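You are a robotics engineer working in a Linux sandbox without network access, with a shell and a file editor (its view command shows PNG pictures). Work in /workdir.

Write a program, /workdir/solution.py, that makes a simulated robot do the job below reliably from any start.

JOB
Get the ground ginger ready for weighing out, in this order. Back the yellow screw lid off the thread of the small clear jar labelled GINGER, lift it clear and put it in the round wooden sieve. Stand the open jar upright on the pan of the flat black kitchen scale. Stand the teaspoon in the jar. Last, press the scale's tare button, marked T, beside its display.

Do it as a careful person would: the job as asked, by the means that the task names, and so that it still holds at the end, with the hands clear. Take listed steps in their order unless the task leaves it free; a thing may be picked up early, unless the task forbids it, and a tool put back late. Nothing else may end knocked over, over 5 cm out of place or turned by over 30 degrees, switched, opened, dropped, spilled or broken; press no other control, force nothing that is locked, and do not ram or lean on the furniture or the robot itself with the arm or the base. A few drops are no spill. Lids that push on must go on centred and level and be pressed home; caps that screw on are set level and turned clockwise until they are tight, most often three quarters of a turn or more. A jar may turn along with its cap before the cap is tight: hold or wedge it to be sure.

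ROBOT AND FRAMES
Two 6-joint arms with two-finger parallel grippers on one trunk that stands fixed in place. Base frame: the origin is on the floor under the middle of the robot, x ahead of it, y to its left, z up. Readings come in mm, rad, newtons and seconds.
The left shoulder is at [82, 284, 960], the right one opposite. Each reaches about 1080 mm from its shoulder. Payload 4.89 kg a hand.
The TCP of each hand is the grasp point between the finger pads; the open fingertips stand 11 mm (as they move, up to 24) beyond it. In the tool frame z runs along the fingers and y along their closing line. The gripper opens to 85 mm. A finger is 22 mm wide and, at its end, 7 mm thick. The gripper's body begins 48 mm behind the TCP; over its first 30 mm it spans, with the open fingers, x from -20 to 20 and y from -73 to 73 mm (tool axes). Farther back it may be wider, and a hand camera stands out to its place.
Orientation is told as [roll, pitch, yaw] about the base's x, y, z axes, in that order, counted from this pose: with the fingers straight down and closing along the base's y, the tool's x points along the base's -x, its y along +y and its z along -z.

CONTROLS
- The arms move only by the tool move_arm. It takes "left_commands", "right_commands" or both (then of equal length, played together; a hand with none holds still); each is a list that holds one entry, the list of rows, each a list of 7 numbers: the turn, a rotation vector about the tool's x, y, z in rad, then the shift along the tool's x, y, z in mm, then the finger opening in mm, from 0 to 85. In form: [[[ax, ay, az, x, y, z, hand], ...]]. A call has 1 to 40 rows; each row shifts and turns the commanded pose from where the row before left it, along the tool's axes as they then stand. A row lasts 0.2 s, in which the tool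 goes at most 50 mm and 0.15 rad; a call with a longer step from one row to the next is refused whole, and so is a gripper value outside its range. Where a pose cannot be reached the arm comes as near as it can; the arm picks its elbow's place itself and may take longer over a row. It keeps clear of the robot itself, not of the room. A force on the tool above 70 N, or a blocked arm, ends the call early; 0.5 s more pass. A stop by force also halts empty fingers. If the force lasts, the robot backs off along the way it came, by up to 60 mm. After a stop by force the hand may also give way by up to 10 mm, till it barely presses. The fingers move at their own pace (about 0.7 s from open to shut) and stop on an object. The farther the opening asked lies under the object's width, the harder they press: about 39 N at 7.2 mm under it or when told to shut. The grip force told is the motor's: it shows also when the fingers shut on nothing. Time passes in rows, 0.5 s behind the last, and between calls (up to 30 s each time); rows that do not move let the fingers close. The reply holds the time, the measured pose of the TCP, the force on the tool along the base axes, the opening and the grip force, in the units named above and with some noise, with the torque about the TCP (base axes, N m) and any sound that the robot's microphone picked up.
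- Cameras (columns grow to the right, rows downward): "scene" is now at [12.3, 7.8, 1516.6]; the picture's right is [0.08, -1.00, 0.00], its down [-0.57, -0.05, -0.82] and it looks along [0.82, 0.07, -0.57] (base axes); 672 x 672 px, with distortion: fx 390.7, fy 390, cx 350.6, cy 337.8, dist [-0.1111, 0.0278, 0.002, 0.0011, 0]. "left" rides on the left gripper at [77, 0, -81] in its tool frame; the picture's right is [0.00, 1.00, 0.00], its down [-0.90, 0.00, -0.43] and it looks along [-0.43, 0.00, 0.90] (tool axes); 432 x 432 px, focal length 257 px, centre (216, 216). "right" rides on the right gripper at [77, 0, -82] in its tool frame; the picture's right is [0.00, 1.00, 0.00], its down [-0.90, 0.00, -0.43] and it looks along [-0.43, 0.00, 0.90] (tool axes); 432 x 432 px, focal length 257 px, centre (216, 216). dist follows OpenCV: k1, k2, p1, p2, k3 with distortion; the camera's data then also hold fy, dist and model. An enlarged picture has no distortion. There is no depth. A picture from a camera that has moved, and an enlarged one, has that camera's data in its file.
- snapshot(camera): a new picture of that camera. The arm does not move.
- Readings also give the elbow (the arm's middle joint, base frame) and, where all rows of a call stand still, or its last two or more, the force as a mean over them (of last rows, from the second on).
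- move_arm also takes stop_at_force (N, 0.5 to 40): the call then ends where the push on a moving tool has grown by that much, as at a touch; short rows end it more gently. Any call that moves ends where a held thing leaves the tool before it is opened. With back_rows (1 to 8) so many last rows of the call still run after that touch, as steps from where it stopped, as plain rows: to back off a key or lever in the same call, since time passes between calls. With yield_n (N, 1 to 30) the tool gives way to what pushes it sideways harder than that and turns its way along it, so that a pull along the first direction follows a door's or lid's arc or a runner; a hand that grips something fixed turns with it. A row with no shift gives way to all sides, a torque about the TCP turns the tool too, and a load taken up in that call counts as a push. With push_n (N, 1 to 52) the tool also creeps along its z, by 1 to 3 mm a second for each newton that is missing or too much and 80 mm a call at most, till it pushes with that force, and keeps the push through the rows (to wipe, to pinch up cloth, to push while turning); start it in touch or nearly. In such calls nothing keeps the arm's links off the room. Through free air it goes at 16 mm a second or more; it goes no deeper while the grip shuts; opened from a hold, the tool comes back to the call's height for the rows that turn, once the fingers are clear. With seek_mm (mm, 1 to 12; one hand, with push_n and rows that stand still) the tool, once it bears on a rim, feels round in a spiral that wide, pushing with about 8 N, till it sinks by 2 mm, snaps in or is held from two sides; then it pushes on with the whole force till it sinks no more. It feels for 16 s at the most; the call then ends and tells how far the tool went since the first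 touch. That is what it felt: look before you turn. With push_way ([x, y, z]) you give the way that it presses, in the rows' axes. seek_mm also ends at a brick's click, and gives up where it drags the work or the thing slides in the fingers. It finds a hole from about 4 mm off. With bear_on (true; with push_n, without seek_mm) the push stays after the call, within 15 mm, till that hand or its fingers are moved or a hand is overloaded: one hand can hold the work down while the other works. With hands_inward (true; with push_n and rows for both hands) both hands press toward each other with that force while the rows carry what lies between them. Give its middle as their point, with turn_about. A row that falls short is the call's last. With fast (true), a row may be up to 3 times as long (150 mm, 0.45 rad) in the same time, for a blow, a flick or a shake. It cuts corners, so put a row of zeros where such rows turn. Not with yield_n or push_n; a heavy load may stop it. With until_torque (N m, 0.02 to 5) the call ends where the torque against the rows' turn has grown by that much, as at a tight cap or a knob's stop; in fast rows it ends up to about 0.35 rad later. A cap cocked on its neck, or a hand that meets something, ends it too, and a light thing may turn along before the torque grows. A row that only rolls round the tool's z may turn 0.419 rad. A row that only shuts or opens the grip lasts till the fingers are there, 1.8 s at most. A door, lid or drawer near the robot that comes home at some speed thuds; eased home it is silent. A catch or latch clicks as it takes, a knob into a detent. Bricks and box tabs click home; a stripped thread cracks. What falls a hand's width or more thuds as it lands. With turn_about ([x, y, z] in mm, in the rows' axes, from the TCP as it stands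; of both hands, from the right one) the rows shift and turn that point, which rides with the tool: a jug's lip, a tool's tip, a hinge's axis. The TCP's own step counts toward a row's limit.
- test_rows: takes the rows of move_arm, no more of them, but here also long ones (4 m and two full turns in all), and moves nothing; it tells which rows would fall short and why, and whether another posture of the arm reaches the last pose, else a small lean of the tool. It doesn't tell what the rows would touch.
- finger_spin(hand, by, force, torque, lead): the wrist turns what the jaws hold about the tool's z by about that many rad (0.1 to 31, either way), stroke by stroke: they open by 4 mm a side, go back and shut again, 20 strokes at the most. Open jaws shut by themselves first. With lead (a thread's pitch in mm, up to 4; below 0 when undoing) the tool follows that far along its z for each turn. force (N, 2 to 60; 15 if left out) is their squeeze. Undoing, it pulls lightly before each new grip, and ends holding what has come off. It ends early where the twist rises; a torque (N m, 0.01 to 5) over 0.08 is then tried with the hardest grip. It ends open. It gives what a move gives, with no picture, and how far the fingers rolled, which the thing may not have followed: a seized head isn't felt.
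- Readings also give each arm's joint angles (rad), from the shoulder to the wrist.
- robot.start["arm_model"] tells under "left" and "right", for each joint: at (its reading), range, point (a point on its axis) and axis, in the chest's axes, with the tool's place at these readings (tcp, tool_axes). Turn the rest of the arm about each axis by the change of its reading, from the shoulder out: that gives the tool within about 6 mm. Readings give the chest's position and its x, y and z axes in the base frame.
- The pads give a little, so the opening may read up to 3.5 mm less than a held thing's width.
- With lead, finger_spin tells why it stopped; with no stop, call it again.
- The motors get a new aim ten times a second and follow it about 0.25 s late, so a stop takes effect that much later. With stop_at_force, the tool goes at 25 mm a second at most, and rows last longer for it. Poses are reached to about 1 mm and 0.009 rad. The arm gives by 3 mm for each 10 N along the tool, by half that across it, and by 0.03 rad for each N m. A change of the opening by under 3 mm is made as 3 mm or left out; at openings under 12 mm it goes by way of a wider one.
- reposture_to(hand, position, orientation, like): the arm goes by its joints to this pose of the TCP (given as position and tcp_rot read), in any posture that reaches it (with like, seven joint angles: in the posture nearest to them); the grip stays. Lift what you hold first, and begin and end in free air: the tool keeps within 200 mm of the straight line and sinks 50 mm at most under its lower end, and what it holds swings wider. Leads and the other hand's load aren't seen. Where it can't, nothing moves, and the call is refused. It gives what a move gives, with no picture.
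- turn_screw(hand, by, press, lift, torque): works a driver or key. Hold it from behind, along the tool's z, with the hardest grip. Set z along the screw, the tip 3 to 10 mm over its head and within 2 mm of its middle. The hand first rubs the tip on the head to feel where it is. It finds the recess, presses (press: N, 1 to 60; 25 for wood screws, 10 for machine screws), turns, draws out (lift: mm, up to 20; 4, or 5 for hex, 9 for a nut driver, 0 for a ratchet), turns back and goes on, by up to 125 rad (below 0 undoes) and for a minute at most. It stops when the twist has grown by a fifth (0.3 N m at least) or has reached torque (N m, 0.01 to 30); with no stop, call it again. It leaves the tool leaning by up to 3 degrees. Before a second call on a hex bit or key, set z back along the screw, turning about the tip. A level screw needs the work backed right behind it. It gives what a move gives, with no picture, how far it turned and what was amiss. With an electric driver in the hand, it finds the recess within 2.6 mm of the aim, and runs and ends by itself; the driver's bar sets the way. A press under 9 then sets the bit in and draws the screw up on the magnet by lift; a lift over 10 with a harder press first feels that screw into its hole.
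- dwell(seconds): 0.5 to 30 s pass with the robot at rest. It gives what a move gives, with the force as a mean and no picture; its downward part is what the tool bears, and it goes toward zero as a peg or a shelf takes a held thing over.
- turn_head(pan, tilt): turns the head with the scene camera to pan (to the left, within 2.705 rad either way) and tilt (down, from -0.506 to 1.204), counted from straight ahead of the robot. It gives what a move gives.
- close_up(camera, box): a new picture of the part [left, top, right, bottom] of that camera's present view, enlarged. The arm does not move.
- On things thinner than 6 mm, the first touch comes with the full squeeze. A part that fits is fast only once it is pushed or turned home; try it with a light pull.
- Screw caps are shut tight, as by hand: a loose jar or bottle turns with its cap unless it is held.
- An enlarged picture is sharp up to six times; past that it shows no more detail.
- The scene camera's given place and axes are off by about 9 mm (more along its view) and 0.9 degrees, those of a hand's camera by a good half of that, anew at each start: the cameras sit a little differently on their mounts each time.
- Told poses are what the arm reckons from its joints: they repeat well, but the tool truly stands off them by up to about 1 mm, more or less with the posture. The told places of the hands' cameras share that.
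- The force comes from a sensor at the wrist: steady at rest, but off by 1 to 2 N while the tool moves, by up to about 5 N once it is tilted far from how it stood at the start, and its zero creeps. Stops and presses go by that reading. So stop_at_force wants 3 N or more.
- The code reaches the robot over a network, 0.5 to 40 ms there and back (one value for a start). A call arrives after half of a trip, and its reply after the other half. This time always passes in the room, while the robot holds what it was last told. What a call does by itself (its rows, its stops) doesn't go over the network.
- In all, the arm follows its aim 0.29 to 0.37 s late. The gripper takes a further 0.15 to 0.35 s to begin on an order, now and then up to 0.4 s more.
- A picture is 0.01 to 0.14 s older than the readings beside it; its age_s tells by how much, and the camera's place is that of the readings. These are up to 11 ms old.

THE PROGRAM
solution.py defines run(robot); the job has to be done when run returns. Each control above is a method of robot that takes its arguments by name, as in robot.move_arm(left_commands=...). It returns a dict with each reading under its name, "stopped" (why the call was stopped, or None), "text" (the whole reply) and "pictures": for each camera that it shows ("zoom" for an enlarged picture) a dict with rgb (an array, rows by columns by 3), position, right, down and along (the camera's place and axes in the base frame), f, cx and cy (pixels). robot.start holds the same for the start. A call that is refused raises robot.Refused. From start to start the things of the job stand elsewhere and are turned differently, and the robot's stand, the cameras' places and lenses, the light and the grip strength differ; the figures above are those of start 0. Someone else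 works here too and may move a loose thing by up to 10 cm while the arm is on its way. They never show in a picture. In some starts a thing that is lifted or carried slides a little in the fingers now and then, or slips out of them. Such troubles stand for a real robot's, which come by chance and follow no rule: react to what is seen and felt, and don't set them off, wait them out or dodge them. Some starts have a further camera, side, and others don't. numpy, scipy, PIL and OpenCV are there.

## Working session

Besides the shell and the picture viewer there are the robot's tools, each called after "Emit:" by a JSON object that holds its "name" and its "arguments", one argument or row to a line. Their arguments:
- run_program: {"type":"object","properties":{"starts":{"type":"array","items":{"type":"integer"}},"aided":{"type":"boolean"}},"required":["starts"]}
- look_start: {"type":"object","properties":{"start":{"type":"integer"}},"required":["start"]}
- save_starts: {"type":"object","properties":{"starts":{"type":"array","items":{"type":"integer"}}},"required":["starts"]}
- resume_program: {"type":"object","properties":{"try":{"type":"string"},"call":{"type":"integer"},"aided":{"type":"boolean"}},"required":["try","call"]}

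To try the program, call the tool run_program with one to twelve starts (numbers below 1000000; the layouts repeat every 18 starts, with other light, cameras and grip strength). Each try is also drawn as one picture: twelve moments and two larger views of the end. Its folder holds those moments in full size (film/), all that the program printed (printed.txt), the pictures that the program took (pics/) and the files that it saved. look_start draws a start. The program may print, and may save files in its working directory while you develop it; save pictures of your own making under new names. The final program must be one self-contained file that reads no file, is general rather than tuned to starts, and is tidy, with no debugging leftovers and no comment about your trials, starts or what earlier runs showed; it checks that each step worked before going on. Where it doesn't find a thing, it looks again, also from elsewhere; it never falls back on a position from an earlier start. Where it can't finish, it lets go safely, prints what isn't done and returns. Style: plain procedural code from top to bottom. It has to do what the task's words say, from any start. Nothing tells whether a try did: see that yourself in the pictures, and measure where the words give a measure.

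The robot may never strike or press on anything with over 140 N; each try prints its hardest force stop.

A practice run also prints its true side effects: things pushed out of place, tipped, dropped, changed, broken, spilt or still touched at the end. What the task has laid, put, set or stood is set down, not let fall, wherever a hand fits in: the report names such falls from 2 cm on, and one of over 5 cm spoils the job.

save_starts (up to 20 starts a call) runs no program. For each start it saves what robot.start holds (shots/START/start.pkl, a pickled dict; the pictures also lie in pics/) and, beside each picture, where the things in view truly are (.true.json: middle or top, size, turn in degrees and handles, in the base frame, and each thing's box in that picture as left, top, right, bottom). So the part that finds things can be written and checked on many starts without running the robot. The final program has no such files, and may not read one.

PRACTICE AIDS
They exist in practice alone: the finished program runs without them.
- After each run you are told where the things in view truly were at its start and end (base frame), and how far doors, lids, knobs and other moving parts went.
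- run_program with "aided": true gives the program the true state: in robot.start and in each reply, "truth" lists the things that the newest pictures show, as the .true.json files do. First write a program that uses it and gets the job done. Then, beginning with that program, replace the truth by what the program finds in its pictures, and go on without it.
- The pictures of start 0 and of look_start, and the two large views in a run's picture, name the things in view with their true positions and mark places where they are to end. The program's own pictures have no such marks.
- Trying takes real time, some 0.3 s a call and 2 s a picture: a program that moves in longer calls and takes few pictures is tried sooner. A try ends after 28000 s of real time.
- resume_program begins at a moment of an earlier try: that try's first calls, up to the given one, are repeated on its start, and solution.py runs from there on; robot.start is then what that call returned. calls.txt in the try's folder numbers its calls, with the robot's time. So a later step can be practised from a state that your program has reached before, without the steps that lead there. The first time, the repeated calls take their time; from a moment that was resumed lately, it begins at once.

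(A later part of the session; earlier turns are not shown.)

```bash
cd /workdir; ls; ls dev runs shots | head -100; cat dev/base.py
```

```text
dev
pics
runs
shots
solution.py
start0
dev:
base.py
g.py
k.py
sheet.py
sheet0.png
sheet12.png
sheet6.png
survey_collect.py
t.png
tile.py

runs:
002_start0
003_start0
004_start13
005_start13
006_start13
007_start13
008_start0
008_start4
008_start8
009_start19
009_start20
009_start21
009_start23
009_start24
009_start25
009_start27
009_start28
009_start29
009_start30
009_start31
009_start32

shots:
0
1
10
11
12
13
14
15
16
17
2
3
4
5
6
7
8
9
import time
import numpy as np
import cv2
from scipy.spatial.transform import Rotation as Rot

DOWN = np.diag([-1.0, 1.0, -1.0])
S = {}

def note(r):
    for k, v in r.items():
        if k != 'pictures': S[k] = v
    return r

def pose(h):
    return np.array(S[h + '_position'], float), Rot.from_euler('xyz', S[h + '_tcp_rot']).as_matrix() @ DOWN

def ori(yaw=0, pitch=0, roll=0):
    "degrees; pitch>0 tips the fingers forward along the yaw heading; roll about tool z"
    return Rot.from_euler('ZY', [yaw, -pitch], degrees=True).as_matrix() @ DOWN @ Rot.from_euler('z', roll, degrees=True).as_matrix()

def rows_to(p0, R0, p1, R1, w, step=40, turn=0.13):
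    rv = Rot.from_matrix(R0.T @ R1).as_rotvec()
    n = int(max(1, np.ceil(np.linalg.norm(p1 - p0) / step), np.ceil(np.linalg.norm(rv) / turn)))
    rows = []
    for i in range(n):
        Ri = R0 @ Rot.from_rotvec(rv * i / n).as_matrix()
        rows.append([*map(float, rv / n), *map(float, Ri.T @ (p1 - p0) / n), float(w)])
    return rows

def go(robot, h, p, R=None, w=85, step=40, **kw):
    p0, R0 = pose(h)
    R = R0 if R is None else R
    rows = rows_to(p0, R0, np.array(p, float), R, w, step)
    t=time.time()
    r = note(robot.move_arm(**{h + '_commands': [rows]}, **kw))
    p1, R1 = pose(h)
    print('go', h, np.round(p,1), 'err', np.round(p1 - p, 1), np.round(Rot.from_matrix(R.T @ R1).as_rotvec(), 3), r['stopped'], list(r.get('pictures', {})), 'F',S[h+'_force'],'w',S[h+'_width'],'t',S['t'], 'wall %.1f'%(time.time()-t))
    return r

LIVE = [0, 1, 3, 4, 5, 6]
def fk(h, q):
    m = S['model'][h]
    R = np.eye(3); t = np.zeros(3); pts = []; axes = []
    for i in LIVE:
        a = np.array(m['axis'][i], float); a /= np.linalg.norm(a); c = np.array(m['point'][i], float)
        pts.append(R @ c + t); axes.append(R @ a)
        Ri = cv2.Rodrigues(a * (q[i] - m['at'][i]))[0]
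        t = R @ (c - Ri @ c) + t; R = R @ Ri
    c0 = np.array(S['chest position'])
    return R @ np.array(m['tcp']) + t + c0, R @ np.array(m['tool_axes']).T, np.array(pts) + c0, np.array(axes)

def ik(h, p, R, q, it=40):
    q = np.array(q, float)
    for _ in range(it):
        p1, R1, pts, axes = fk(h, q)
        e = np.r_[(p - p1) / 300, Rot.from_matrix(R @ R1.T).as_rotvec()]
        if np.abs(e).max() < 1e-3:
            lim = np.array(S['model'][h]['range'])
            return q if np.all((q >= lim[:, 0] - 1e-6) & (q <= lim[:, 1] + 1e-6)) else None
        J = np.vstack([np.cross(axes, p1 - pts).T / 300, axes.T])
        d = J.T @ np.linalg.solve(J @ J.T + 1e-4 * np.eye(6), e)
        q[LIVE] += d * min(1, 0.4 / np.abs(d).max())
    return None

def rpy(R):
    return [float(a) for a in Rot.from_matrix(R @ DOWN).as_euler('xyz')]

def tr(r, *names):
    for t in r.get('truth', []):
        if any(n in t['name'] for n in names): print('   ', {k: v for k, v in t.items() if k in ('name', 'centre', 'yaw', 'tilt', 'foot_top_z', 'now')})

def show(h):
    print('   ', h, S[h+'_position'], S[h+'_tcp_rot'], 'F', S[h+'_force'], 'T', S[h+'_wrist_torque'], 'w', S[h+'_width'], 'g', S[h+'_grip_force'], S['stopped'])

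def grip(robot, h, w):
    r = note(robot.move_arm(**{h + '_commands': [[[0,0,0,0,0,0,w]]]}))
    show(h); return r
```

```bash
cd /workdir; cat dev/survey_collect.py | tail -80; cat dev/tile.py; ls runs/009_start19
```

```text
    rows = []
    for i in range(n):
        Ri = R0 @ Rot.from_rotvec(rv * i / n).as_matrix()
        rows.append([*map(float, rv / n), *map(float, Ri.T @ (p1 - p0) / n), float(w)])
    return rows

def go(robot, h, p, R=None, w=85, step=40, **kw):
    p0, R0 = pose(h)
    R = R0 if R is None else R
    rows = rows_to(p0, R0, np.array(p, float), R, w, step)
    t=time.time()
    r = note(robot.move_arm(**{h + '_commands': [rows]}, **kw))
    p1, R1 = pose(h)
    print('go', h, np.round(p,1), 'err', np.round(p1 - p, 1), np.round(Rot.from_matrix(R.T @ R1).as_rotvec(), 3), r['stopped'], list(r.get('pictures', {})), 'F',S[h+'_force'],'w',S[h+'_width'],'t',S['t'], 'wall %.1f'%(time.time()-t))
    return r

LIVE = [0, 1, 3, 4, 5, 6]
def fk(h, q):
    m = S['model'][h]
    R = np.eye(3); t = np.zeros(3); pts = []; axes = []
    for i in LIVE:
        a = np.array(m['axis'][i], float); a /= np.linalg.norm(a); c = np.array(m['point'][i], float)
        pts.append(R @ c + t); axes.append(R @ a)
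        Ri = cv2.Rodrigues(a * (q[i] - m['at'][i]))[0]
        t = R @ (c - Ri @ c) + t; R = R @ Ri
    c0 = np.array(S['chest position'])
    return R @ np.array(m['tcp']) + t + c0, R @ np.array(m['tool_axes']).T, np.array(pts) + c0, np.array(axes)

def ik(h, p, R, q, it=40):
    q = np.array(q, float)
    for _ in range(it):
        p1, R1, pts, axes = fk(h, q)
        e = np.r_[(p - p1) / 300, Rot.from_matrix(R @ R1.T).as_rotvec()]
        if np.abs(e).max() < 1e-3:
            lim = np.array(S['model'][h]['range'])
            return q if np.all((q >= lim[:, 0] - 1e-6) & (q <= lim[:, 1] + 1e-6)) else None
        J = np.vstack([np.cross(axes, p1 - pts).T / 300, axes.T])
        d = J.T @ np.linalg.solve(J @ J.T + 1e-4 * np.eye(6), e)
        q[LIVE] += d * min(1, 0.4 / np.abs(d).max())
    return None

def rpy(R):
    return [float(a) for a in Rot.from_matrix(R @ DOWN).as_euler('xyz')]

def tr(r, *names):
    for t in r.get('truth', []):
        if any(n in t['name'] for n in names): print('   ', {k: v for k, v in t.items() if k in ('name', 'centre', 'yaw', 'tilt', 'foot_top_z', 'now')})

def show(h):
    print('   ', h, S[h+'_position'], S[h+'_tcp_rot'], 'F', S[h+'_force'], 'T', S[h+'_wrist_torque'], 'w', S[h+'_width'], 'g', S[h+'_grip_force'], S['stopped'])

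def grip(robot, h, w):
    r = note(robot.move_arm(**{h + '_commands': [[[0,0,0,0,0,0,w]]]}))
    show(h); return r

import pickle
def run(robot):
    note(robot.start); S['model'] = robot.start['arm_model']
    log = []
    def snap(h, tag, box=None):
        r = note(robot.snapshot(camera=h) if box is None else robot.close_up(camera=h, box=box))
        log.append(dict(tag=tag, hand=h, pic=r['pictures'][h if box is None else 'zoom'], pose=pose(h), width=S[h+'_width'], truth=r['truth']))
    go(robot, 'left', [600, 340, 1230], ori(15))
    snap('left', 'A')
    p, R = np.array([570., -260, 1220]), ori(10, 45, 180)
    q = ik('right', p, R, [0.2,0.0,0,1.5,-0.5,-1.57,0.0])
    r = note(robot.reposture_to(hand='right', position=p.tolist(), orientation=rpy(R), like=q.tolist()))
    snap('right', 'E')
    go(robot, 'right', [700, -120, 1150], ori(40, 45, 180+50))
    snap('right', 'F')
    go(robot, 'right', [600, -40, 1170], ori(35, 60, 180-15))
    snap('right', 'G')
    go(robot, 'right', [520, -300, 1200], ori(10, 60, 180))
    go(robot, 'left', [690, 260, 1190], ori(-75, 0))
    snap('left', 'B')
    go(robot, 'left', [700, 130, 1150], ori(-170, -25))
    snap('left', 'C')
    go(robot, 'left', [800, 280, 1160], ori(-165, -35))
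    snap('left', 'D')
    pickle.dump(log, open('log.pkl', 'wb'))
import sys, cv2, numpy as np, os
out=sys.argv[1]; n=int(sys.argv[2]); sz=int(sys.argv[3]); fs=sys.argv[4:]
ims=[]
for f in fs:
    im=cv2.imread(f); h,w=im.shape[:2]; k=sz/max(h,w)
    im=cv2.resize(im,(int(w*k),int(h*k)),interpolation=cv2.INTER_AREA if k<1 else cv2.INTER_CUBIC)
    c=np.zeros((sz,sz,3),np.uint8); c[:im.shape[0],:im.shape[1]]=im
    lab='/'.join([p for p in f.split('/') if p not in('pics','runs')][-2:])[:-4]
    cv2.putText(c,lab,(4,14),0,0.45,(0,0,0),3);cv2.putText(c,lab,(4,14),0,0.45,(0,255,255),1); ims.append(c)
while len(ims)%n: ims.append(np.zeros((sz,sz,3),np.uint8))
cv2.imwrite(out,np.vstack([np.hstack(ims[i:i+n]) for i in range(0,len(ims),n)]))
calls.txt
film
film.png
log.pkl
pics
printed.txt
solution.py
```

```bash
cd /workdir; cat > dev/viewlog.py <<'E'
import sys,pickle,glob,cv2,numpy as np
out=sys.argv[1]; sz=int(sys.argv[2]); rows=[]
for s in sys.argv[3:]:
    f=glob.glob(f'runs/00[89]_start{s}/log.pkl')[0]
    log=pickle.load(open(f,'rb')); ims=[]
    for e in log:
        im=cv2.resize(np.ascontiguousarray(e['pic']['rgb'][:,:,::-1]),(sz,sz),interpolation=cv2.INTER_AREA)
        cv2.putText(im,f"{s}{e['tag']}",(4,14),0,0.5,(0,0,255),1); ims.append(im)
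    rows.append(np.hstack(ims))
cv2.imwrite(out,np.vstack(rows))
E
python dev/viewlog.py dev/t.png 280 0 4 8 19 20; python - <<'E'
import pickle
log=pickle.load(open('/workdir/runs/009_start19/log.pkl','rb'))
for t in log[4]['truth']: print(t)
print({k:v for k,v in log[0]['pic'].items() if k!='rgb'})
E
```

```text
{'name': 'ginger jar', 'centre': [800.0, 111.0, 950.0], 'size': [72.0, 70.0, 100.0], 'yaw': -102.0, 'tilt': 0, 'foot_top_z': [900.0, 1000.0]}
{'name': 'screw lid of the ginger jar', 'centre': [800.0, 111.0, 996.0], 'size': [70.0, 68.0, 14.0], 'yaw': -102.0, 'tilt': 0, 'foot_top_z': [989.0, 1003.0]}
{'name': 'drum sieve', 'centre': [894.0, 320.0, 931.0], 'size': [178.0, 175.0, 62.0], 'yaw': 6.0, 'tilt': 0, 'foot_top_z': [900.0, 962.0]}
{'name': 'kitchen scale pan', 'top': [768.0, -50.0, 918.0], 'size': [146.0, 140.0], 'yaw': -90.0}
{'name': 'teaspoon', 'centre': [671.0, 130.0, 907.0], 'size': [140.0, 29.0, 14.0], 'yaw': -116.0, 'tilt': 0, 'foot_top_z': [900.0, 914.0], 'handles': [[679.0, 148.0, 907.0]]}
{'name': 'kitchen scale tare button', 'centre': [664.0, -105.0, 919.0], 'handles': [[664.0, -105.0, 921.0]], 'moves': 'slides', 'axis': [0.0, 0.0, -1.0], 'now': -0.0, 'shut_open': [0.0, 2.0]}
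{'name': 'sponge', 'centre': [650.0, 330.0, 916.0], 'corners': [[637.0, 382.0, 903.0], [607.0, 298.0, 903.0], [663.0, 278.0, 903.0], [694.0, 362.0, 917.0]], 'top_z': 932.0}
{'name': 'mug', 'centre': [680.0, -330.0, 947.0], 'size': [116.0, 78.0, 95.0], 'yaw': -160.0, 'tilt': 0, 'foot_top_z': [900.0, 995.0], 'handles': [[630.0, -348.0, 955.0]]}
{'name': 'rubber stamp', 'centre': [820.0, 470.0, 939.0], 'size': [62.0, 32.0, 78.0], 'yaw': -80.0, 'tilt': 0, 'foot_top_z': [900.0, 978.0]}
{'name': 'batch card', 'centre': [650.0, 520.0, 901.0], 'size': [127.0, 76.0, 2.0], 'yaw': -88.0, 'tilt': 0, 'foot_top_z': [900.0, 902.0]}
{'name': 'kitchen scale', 'centre': [750.0, -50.0, 909.0], 'size': [170.0, 220.0, 18.0], 'yaw': -90.0, 'tilt': 0, 'foot_top_z': [900.0, 918.0]}
{'name': 'funnel', 'centre': [1020.0, 130.0, 962.0], 'size': [135.0, 115.0, 125.0], 'yaw': 20.0, 'tilt': 0, 'foot_top_z': [900.0, 1025.0]}
{'name': 'root powder jar', 'centre': [1040.0, 200.0, 1460.0], 'size': [72.0, 70.0, 100.0], 'yaw': -90.0, 'tilt': 0, 'foot_top_z': [1410.0, 1510.0]}
{'position': array([ 526.8,  320.5, 1311.4]), 'right': array([-0.2607,  0.9654, -0.0014]), 'down': array([0.871 , 0.236 , 0.4307]), 'along': array([ 0.4162,  0.1111, -0.9025]), 'f': 256.7, 'cx': 216.0, 'cy': 216.0, 'age_s': 0.024}
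```

View /workdir/dev/t.png

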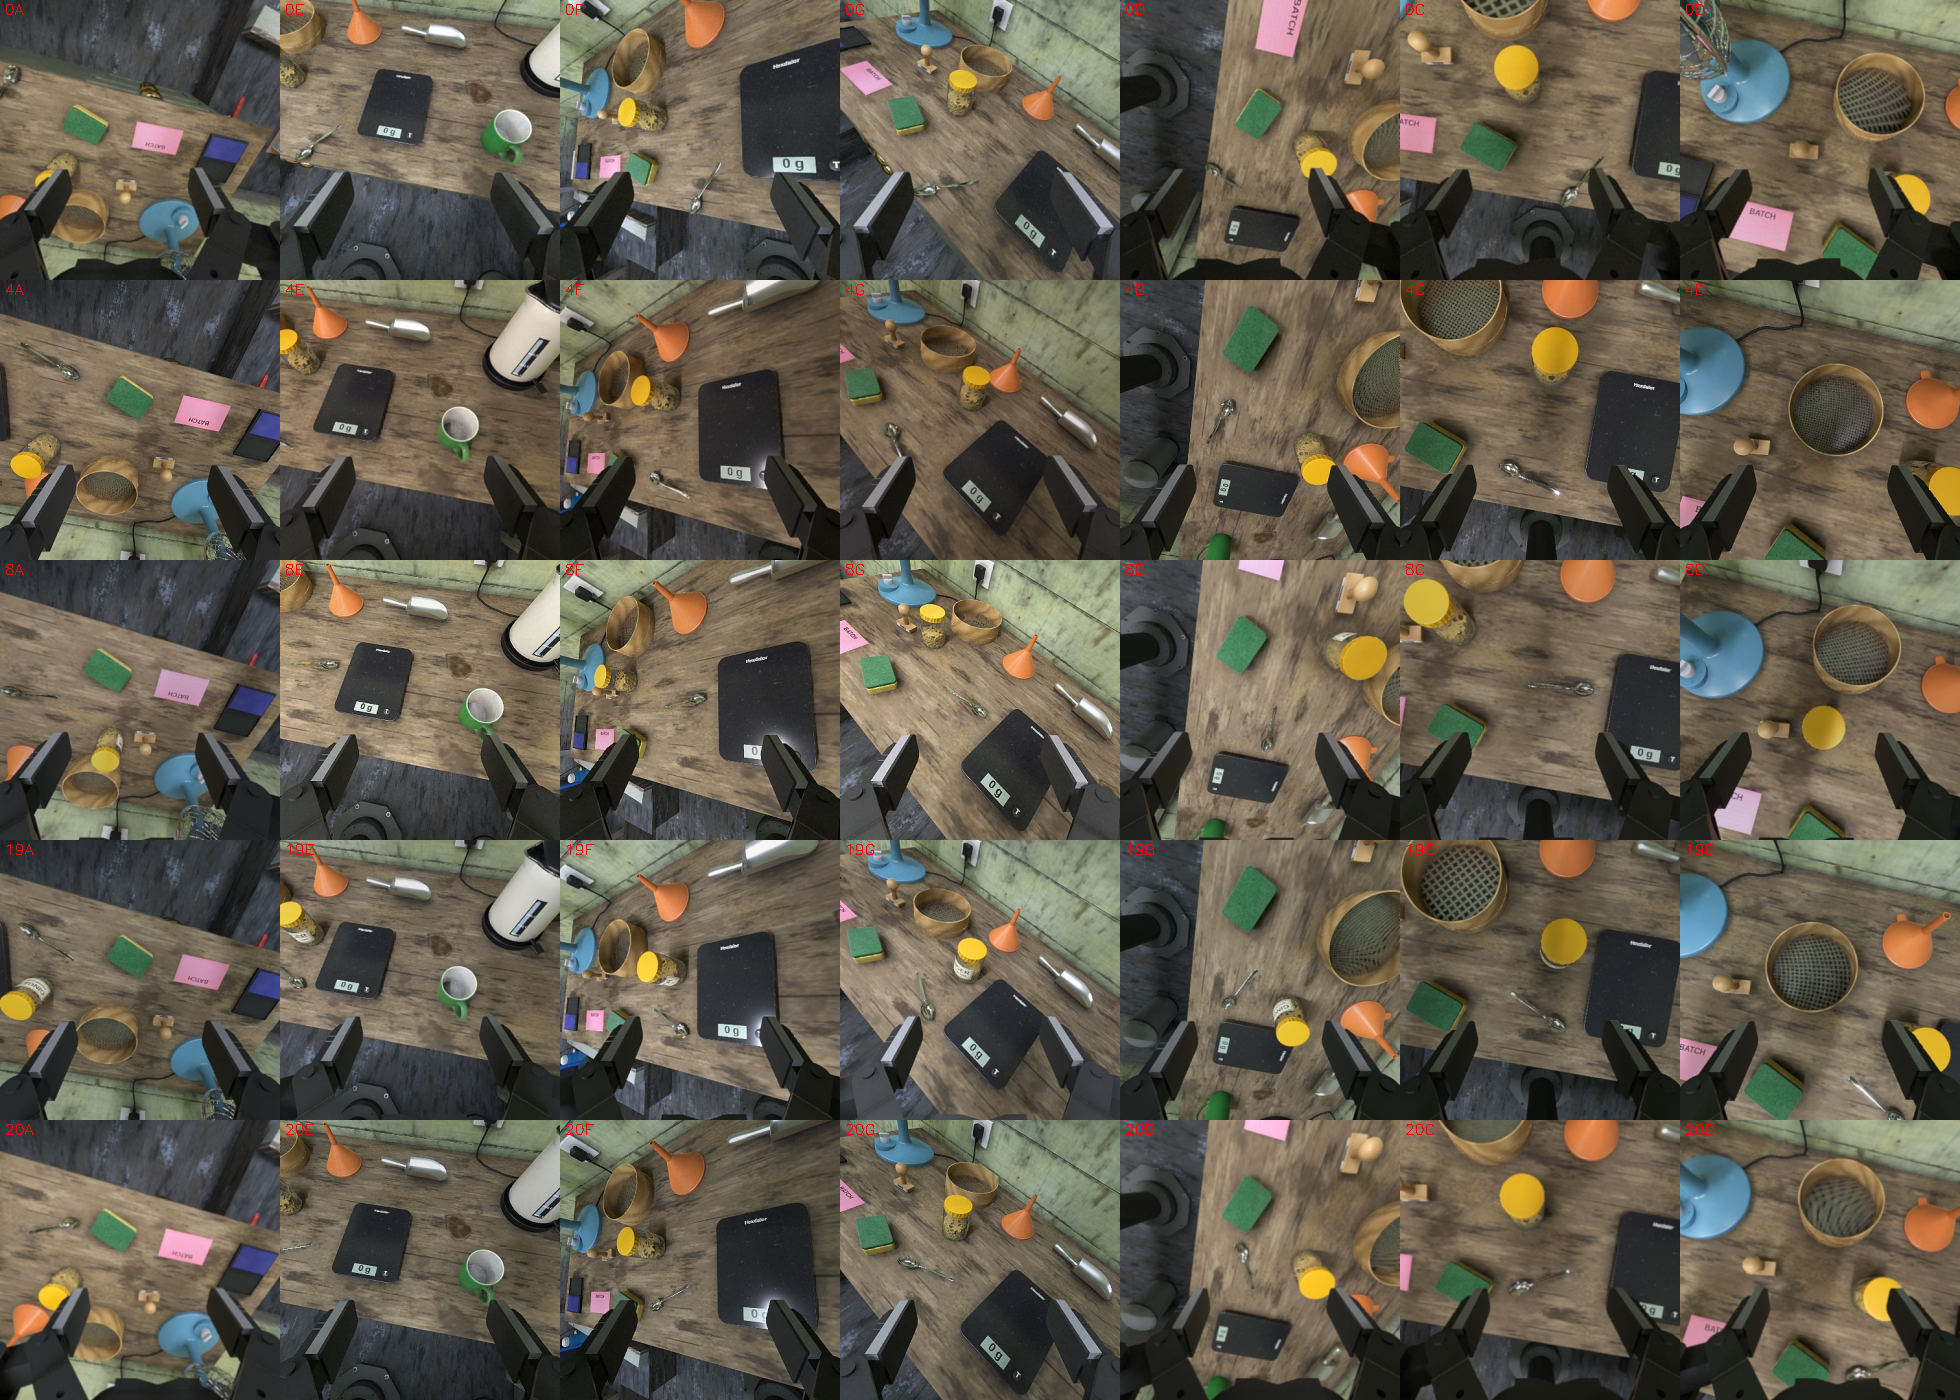

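```bash
cd /workdir; cat > dev/per.py <<'E'
import numpy as np, cv2, pickle, glob, time
from scipy.spatial.transform import Rotation as Rot
from scipy.optimize import least_squares
STARTS=[0,4,8,19,20,21,23,24,25,27,28,29,30,31,32]
CAL={'left':np.zeros(6),'right':np.zeros(6)}
W={'counter':900.0}
def load(s):
    log=pickle.load(open(glob.glob(f'/workdir/runs/00[89]_start{s}/log.pkl')[0],'rb'))
    T={}
    for e in log:
        for t in e['truth']: T[t['name']]=t
    CAL['left'][:]=0; CAL['right'][:]=0; W['counter']=900.
    return [dict(make_view(e['hand'],e['pic'],e['pose'],e['width']),tag=e['tag']) for e in log],T

def camera(view, fix=None):
    fix = CAL[view['hand']] if fix is None else fix
    return view['place'] + view['axes'] @ fix[:3], view['axes'] @ Rot.from_rotvec(fix[3:]).as_matrix()

def project(view, pts):
    place, axes = camera(view)
    q = (np.asarray(pts, float) - place) @ axes
    depth = np.maximum(q[..., 2:], 1e-3)
    return q[..., :2] / depth * view['f'] + view['centre']

def on_plane(view, px, z, fix=None):
    place, axes = camera(view, fix)
    px = (np.asarray(px, float) - view['centre']) / view['f']
    ray = np.concatenate([px, np.ones_like(px[..., :1])], -1) @ axes.T
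    return place + ray * ((z - place[2]) / ray[..., 2:])

def box(xs, ys, zs):
    return np.array([[x, y, z] for x in xs for y in ys for z in zs], float)

def make_view(hand, pic, pose, width):
    view = dict(hand=hand, rgb=np.ascontiguousarray(pic['rgb']), place=np.array(pic['position'], float), f=pic['f'],
                axes=np.column_stack([pic['right'], pic['down'], pic['along']]),
                centre=np.array([pic['cx'], pic['cy']]) - 0.5)
    p, R = pose
    tip = np.interp(width, [30, 70, 85], [24, 16, 12]) + 4
    parts = [box([-24, 24], [-50, 50], [-80, -47])]
    for s in (-1, 1):
        parts.append(box([-15, 15], [s * (width / 2 - 4), s * (width / 2 + 13)], [tip - 45, tip]))
        parts.append(np.vstack([box([-18, 18], [s * (width / 2 - 3), s * (width / 2 + 24)], [tip - 42]), box([-22, 22], [s * 20, s * 80], [-75])]))
    mask = np.ones(view['rgb'].shape[:2], np.uint8)
    for part in parts:
        px = project(view, p + part @ R.T)
        cv2.fillConvexPoly(mask, cv2.convexHull(np.clip(px, -2e4, 2e4).astype(np.int32)), 0)
    view['mask'] = mask
    return view

def sample(view, img, pts):
    px = project(view, pts).astype(np.float32)
    shape = px.shape[:-1]
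    px = px.reshape(shape[0], -1, 2)
    val = cv2.remap(img, px[..., 0], px[..., 1], cv2.INTER_LINEAR, borderMode=cv2.BORDER_REPLICATE)
    ok = cv2.remap(view['mask'], px[..., 0], px[..., 1], cv2.INTER_NEAREST)
    return val.reshape(shape + img.shape[2:]), ok.reshape(shape) > 0

def grid(x0, x1, y0, y1, z, res):
    x, y = np.meshgrid(np.arange(x0, x1, res), np.arange(y0, y1, res), indexing='ij')
    return np.dstack([x, y, np.full(x.shape, float(z))])

def calibrate(views):
    g = grid(520, 1200, -400, 650, W['counter'], 1.5)
    feats = []
    for v in views:
        grey, ok = sample(v, cv2.cvtColor(v['rgb'], cv2.COLOR_RGB2GRAY), g)
        d = g - v['place']
        ok &= np.linalg.norm(d, axis=2) < 2.0 * -d[..., 2]
        grey = grey.astype(np.float32)
        band = cv2.GaussianBlur(grey, (0, 0), 1.2) - cv2.GaussianBlur(grey, (0, 0), 5)
        feats.append((band, cv2.erode(ok.astype(np.uint8), np.ones((41, 41), np.uint8), borderValue=0)))
    pairs = []
    H, Sr = 14, 12
    for i in range(len(views)):
        for j in range(i):
            both = feats[i][1] & feats[j][1]
            both[:H+Sr]=0; both[-H-Sr-1:]=0; both[:,:H+Sr]=0; both[:,-H-Sr-1:]=0
            a, b = [], []
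            for r, c in np.argwhere(both[::20, ::20]) * 20:
                t = feats[i][0][r - H:r + H + 1, c - H:c + H + 1]
                m = cv2.matchTemplate(feats[j][0][r - H - Sr:r + H + Sr + 1, c - H - Sr:c + H + Sr + 1], t, cv2.TM_CCOEFF_NORMED)
                y, x = np.unravel_index(m.argmax(), m.shape)
                if m[y, x] < 0.7 or min(y, x) == 0 or max(y, x) == 2 * Sr: continue
                n = m[y - 1:y + 2, x - 1:x + 2]
                dy = (n[0, 1] - n[2, 1]) / (2 * (n[0, 1] + n[2, 1] - 2 * n[1, 1]) - 1e-9)
                dx = (n[1, 0] - n[1, 2]) / (2 * (n[1, 0] + n[1, 2] - 2 * n[1, 1]) - 1e-9)
                a.append(g[r, c]); b.append(g[r, c] + 1.5 * np.array([y + dy - Sr, x + dx - Sr, 0]))
            if a: pairs.append((views[i], project(views[i], a), views[j], project(views[j], b)))
    def misfit(x):
        fix = dict(left=x[:6] * UNIT, right=x[6:12] * UNIT)
        return np.concatenate([(on_plane(v, a, 900+x[12], fix[v['hand']]) - on_plane(w, b, 900+x[12], fix[w['hand']]))[:, :2] for v, a, w, b in pairs])
    UNIT = np.array([3, 3, 3, .006, .006, .006])
    x = np.zeros(13); x[:6]=CAL['left']/UNIT; x[6:12]=CAL['right']/UNIT; x[12]=W['counter']-900
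    for scale in (10, 5, 2.5, 1.5, 1, 1):
        wgt = 1 / (1 + (np.linalg.norm(misfit(x), axis=1, keepdims=True) / scale) ** 2)
        x = least_squares(lambda x: np.r_[(misfit(x) * wgt).ravel() / 3, x[:12]], x, max_nfev=3).x
    CAL['left'][:] = x[:6] * UNIT; CAL['right'][:] = x[6:12] * UNIT; W['counter'] = 900 + x[12]
    e = np.linalg.norm(misfit(x), axis=1)
    return len(e), (e < 1.5).mean(), np.median(e)
if __name__=='__main__':
    np.set_printoptions(precision=1,suppress=True)
    out={}
    for s in STARTS:
        V,T=load(s); t=time.time()
        r=calibrate(V)
        print(s,np.array(r)*[1,100,1],'z %.1f'%W['counter'],CAL['left']*[1,1,1,57,57,57],CAL['right']*[1,1,1,57,57,57],'%.1fs'%(time.time()-t))
        out[s]=(CAL['left'].copy(),CAL['right'].copy(),W['counter'])
    pickle.dump(out,open('/workdir/dev/cal.pkl','wb'))
E
python dev/per.py
```

```text
0 [1502.    70.1    0.9] z 899.2 [ 8.5  1.2 -4.4 -0.1 -0.5  0.6] [-1.1  3.3 15.  -0.1 -0.1 -0.2] 1.4s
4 [1176.    72.3    0.7] z 901.9 [-1.7 -4.8  9.6  0.1 -0.2 -0. ] [1.2 0.3 5.8 0.9 0.  0.5] 1.1s
8 [1586.    75.5    0.7] z 899.5 [ 3.7  0.4  1.2  0.2  0.2 -0.3] [ 0.7 -1.1  2.7 -0.3 -0.3 -0.2] 1.2s
19 [1268.    65.4    0.6] z 900.3 [-0.1 -5.   3.1 -0.2  0.1  0.2] [-1.6 -2.6 -2.6  0.2  0.5 -0.1] 1.3s
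20 [1613.    68.1    0.9] z 899.4 [-5.   2.4 -4.8  0.   0.  -0.1] [-1.7 -3.4  8.3 -0.1  0.4 -0. ] 1.3s
21 [1518.    70.8    0.6] z 899.5 [ 1.9 -2.  -5.5 -0.5  0.1  0.1] [-0.5  0.1 -5.6 -0.7 -0.4 -0.1] 1.3s
23 [1286.    65.8    1. ] z 899.0 [-4.6  0.9  4.2 -0.1 -0.7  0.1] [-3.3 -0.2 -1.6  0.2  0.2 -1.1] 1.2s
24 [1400.    64.2    1.1] z 901.0 [ 3.   1.7 -2.5  0.5  0.1  0. ] [-5.7  0.4 -7.5  0.3  0.3  0.1] 1.3s
25 [1489.    60.1    1.1] z 900.7 [1.9 2.  0.3 0.  0.7 0.1] [ 3.7  1.  -8.  -0.3 -0.  -0.2] 1.3s
27 [918.   63.8   1. ] z 901.2 [-1.2 -3.2 11.1  0.6 -0.1  0.2] [ 2.1 -3.7  3.   0.3  0.6  0.4] 1.2s
28 [1376.    70.4    0.8] z 901.2 [-1.4 -2.2 -5.6  0.1 -0.5 -0.1] [-0.4  0.2  1.6  0.1 -0.2 -0.1] 1.3s
29 [1499.    65.2    1. ] z 900.7 [-1.1  2.3  6.2 -0.4 -0.1 -0.2] [-2.1  3.4 -2.5  0.4 -0.2  0.5] 1.2s
30 [1448.    73.6    0.6] z 899.9 [-2.2 -4.2 12.5  0.3 -0.1  0.2] [ 0.4  0.4 -4.9  0.1 -0.2  0.2] 1.2s
31 [1398.    70.3    0.8] z 900.5 [-2.9 -4.2  2.6 -0.   0.4  0.3] [ 1.5 -6.3  1.8 -0.2  0.3  0.3] 1.2s
32 [1249.    72.4    0.8] z 899.8 [ 0.8 -2.9 -9.4 -0.1 -0.3  0. ] [ 4.   1.8 10.3 -0.4  0.1 -0.3] 1.2s
```

```bash
cd /workdir; cat > dev/o.py <<'E'
import sys; sys.path.insert(0,'dev')
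from per import *
cal=pickle.load(open('dev/cal.pkl','rb'))
def ld(s):
    V,T=load(s); CAL['left'][:],CAL['right'][:],W['counter']=cal[s]; return V,T
if __name__=='__main__':
  rows=[]
  for s in STARTS:
    V,T=ld(s); c=np.array(T['teaspoon']['centre'])
    g=grid(c[0]-90,c[0]+90,c[1]-90,c[1]+90,W['counter']+5,1.0)[::-1,::-1]
    ims=[]
    for v in V:
        if v['tag']=='D': continue
        im,ok=sample(v,v['rgb'],g); im=im.copy(); im[~ok]//=4; ims.append(im[:,:,::-1])
    rows.append(np.hstack(ims))
  rows.append(rows[0]*0)
  cv2.imwrite('dev/t.png',np.hstack([np.vstack(rows[:8]),np.vstack(rows[8:])]))
E
python dev/o.py
```

```text
(no output)
```

View /workdir/dev/t.png

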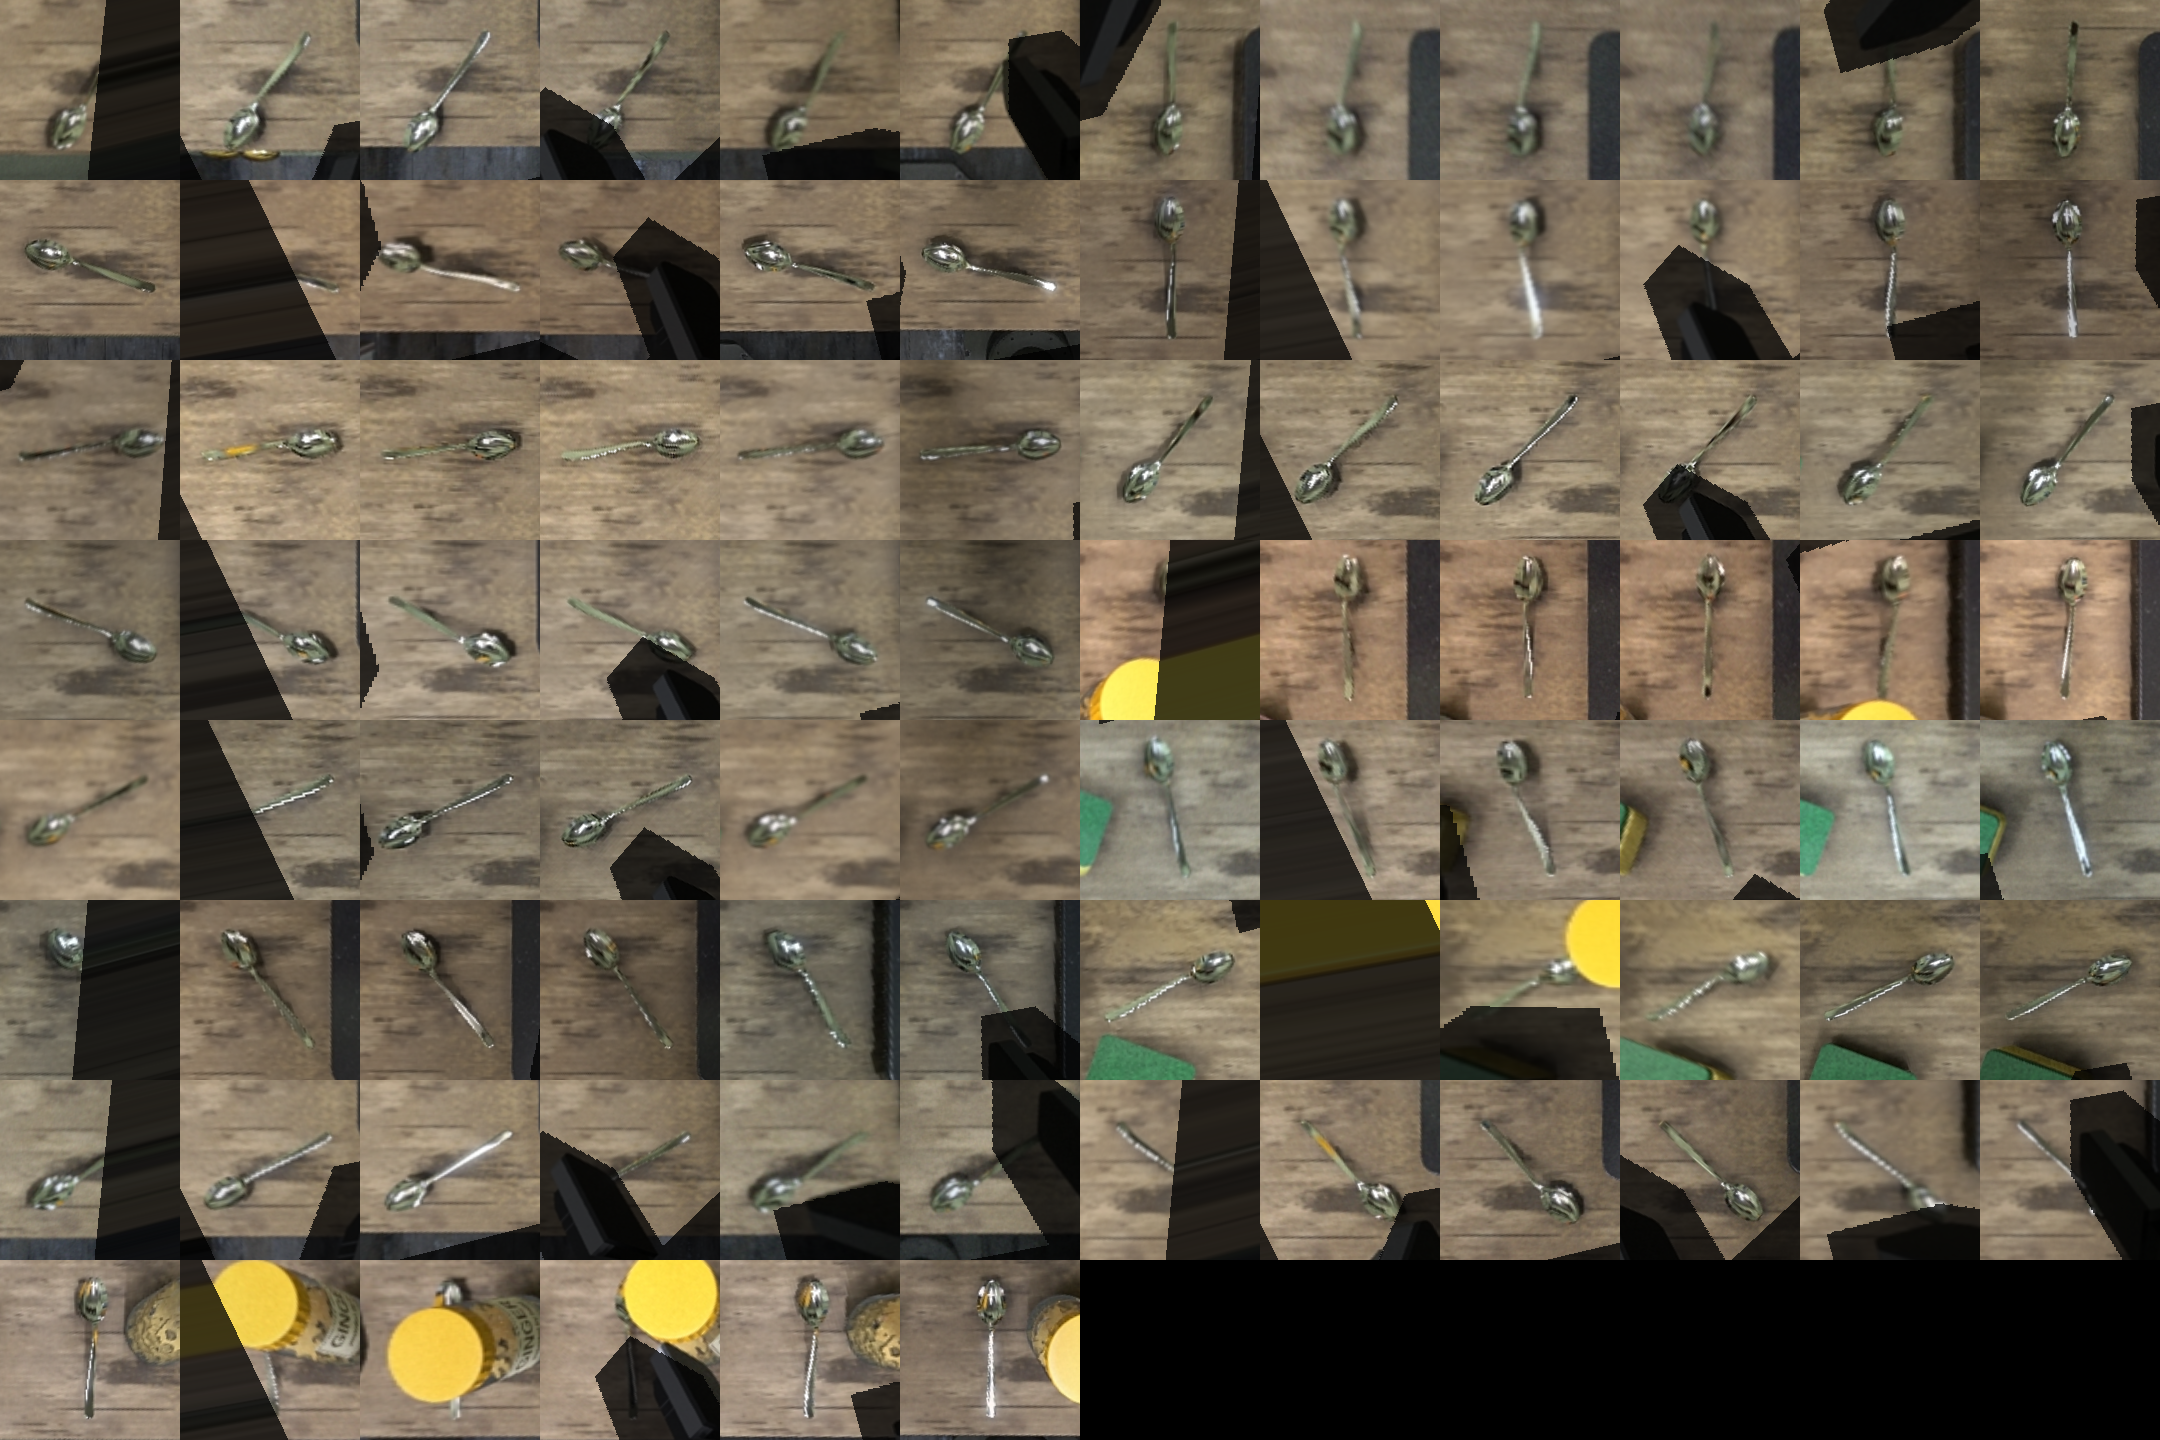

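```bash
cd /workdir; cat > dev/o2.py <<'E'
from o import *
rows=[]
for s in STARTS:
    V,T=ld(s); c=np.array(T['teaspoon']['centre'])
    g=grid(c[0]-90,c[0]+90,c[1]-90,c[1]+90,W['counter']+5,1.0)[::-1,::-1]
    ims=[]
    for v in V:
        if v['tag']=='D': continue
        L=np.log(cv2.GaussianBlur(v['rgb'].astype(np.float32),(0,0),0.7)+5)
        f=L[...,1]-L[...,0]
        im,ok=sample(v,f,g); 
        if ok.sum()>100: im=im-np.median(im[ok])
        im=np.clip(100+im*800,0,255).astype(np.uint8); im[~ok]=0; ims.append(im)
    rows.append(np.hstack(ims))
rows.append(rows[0]*0)
cv2.imwrite('dev/t.png',cv2.resize(np.hstack([np.vstack(rows[:8]),np.vstack(rows[8:])]),None,fx=.7,fy=.7,interpolation=cv2.INTER_AREA))
E
python dev/o2.py
```

```text
(no output)
```

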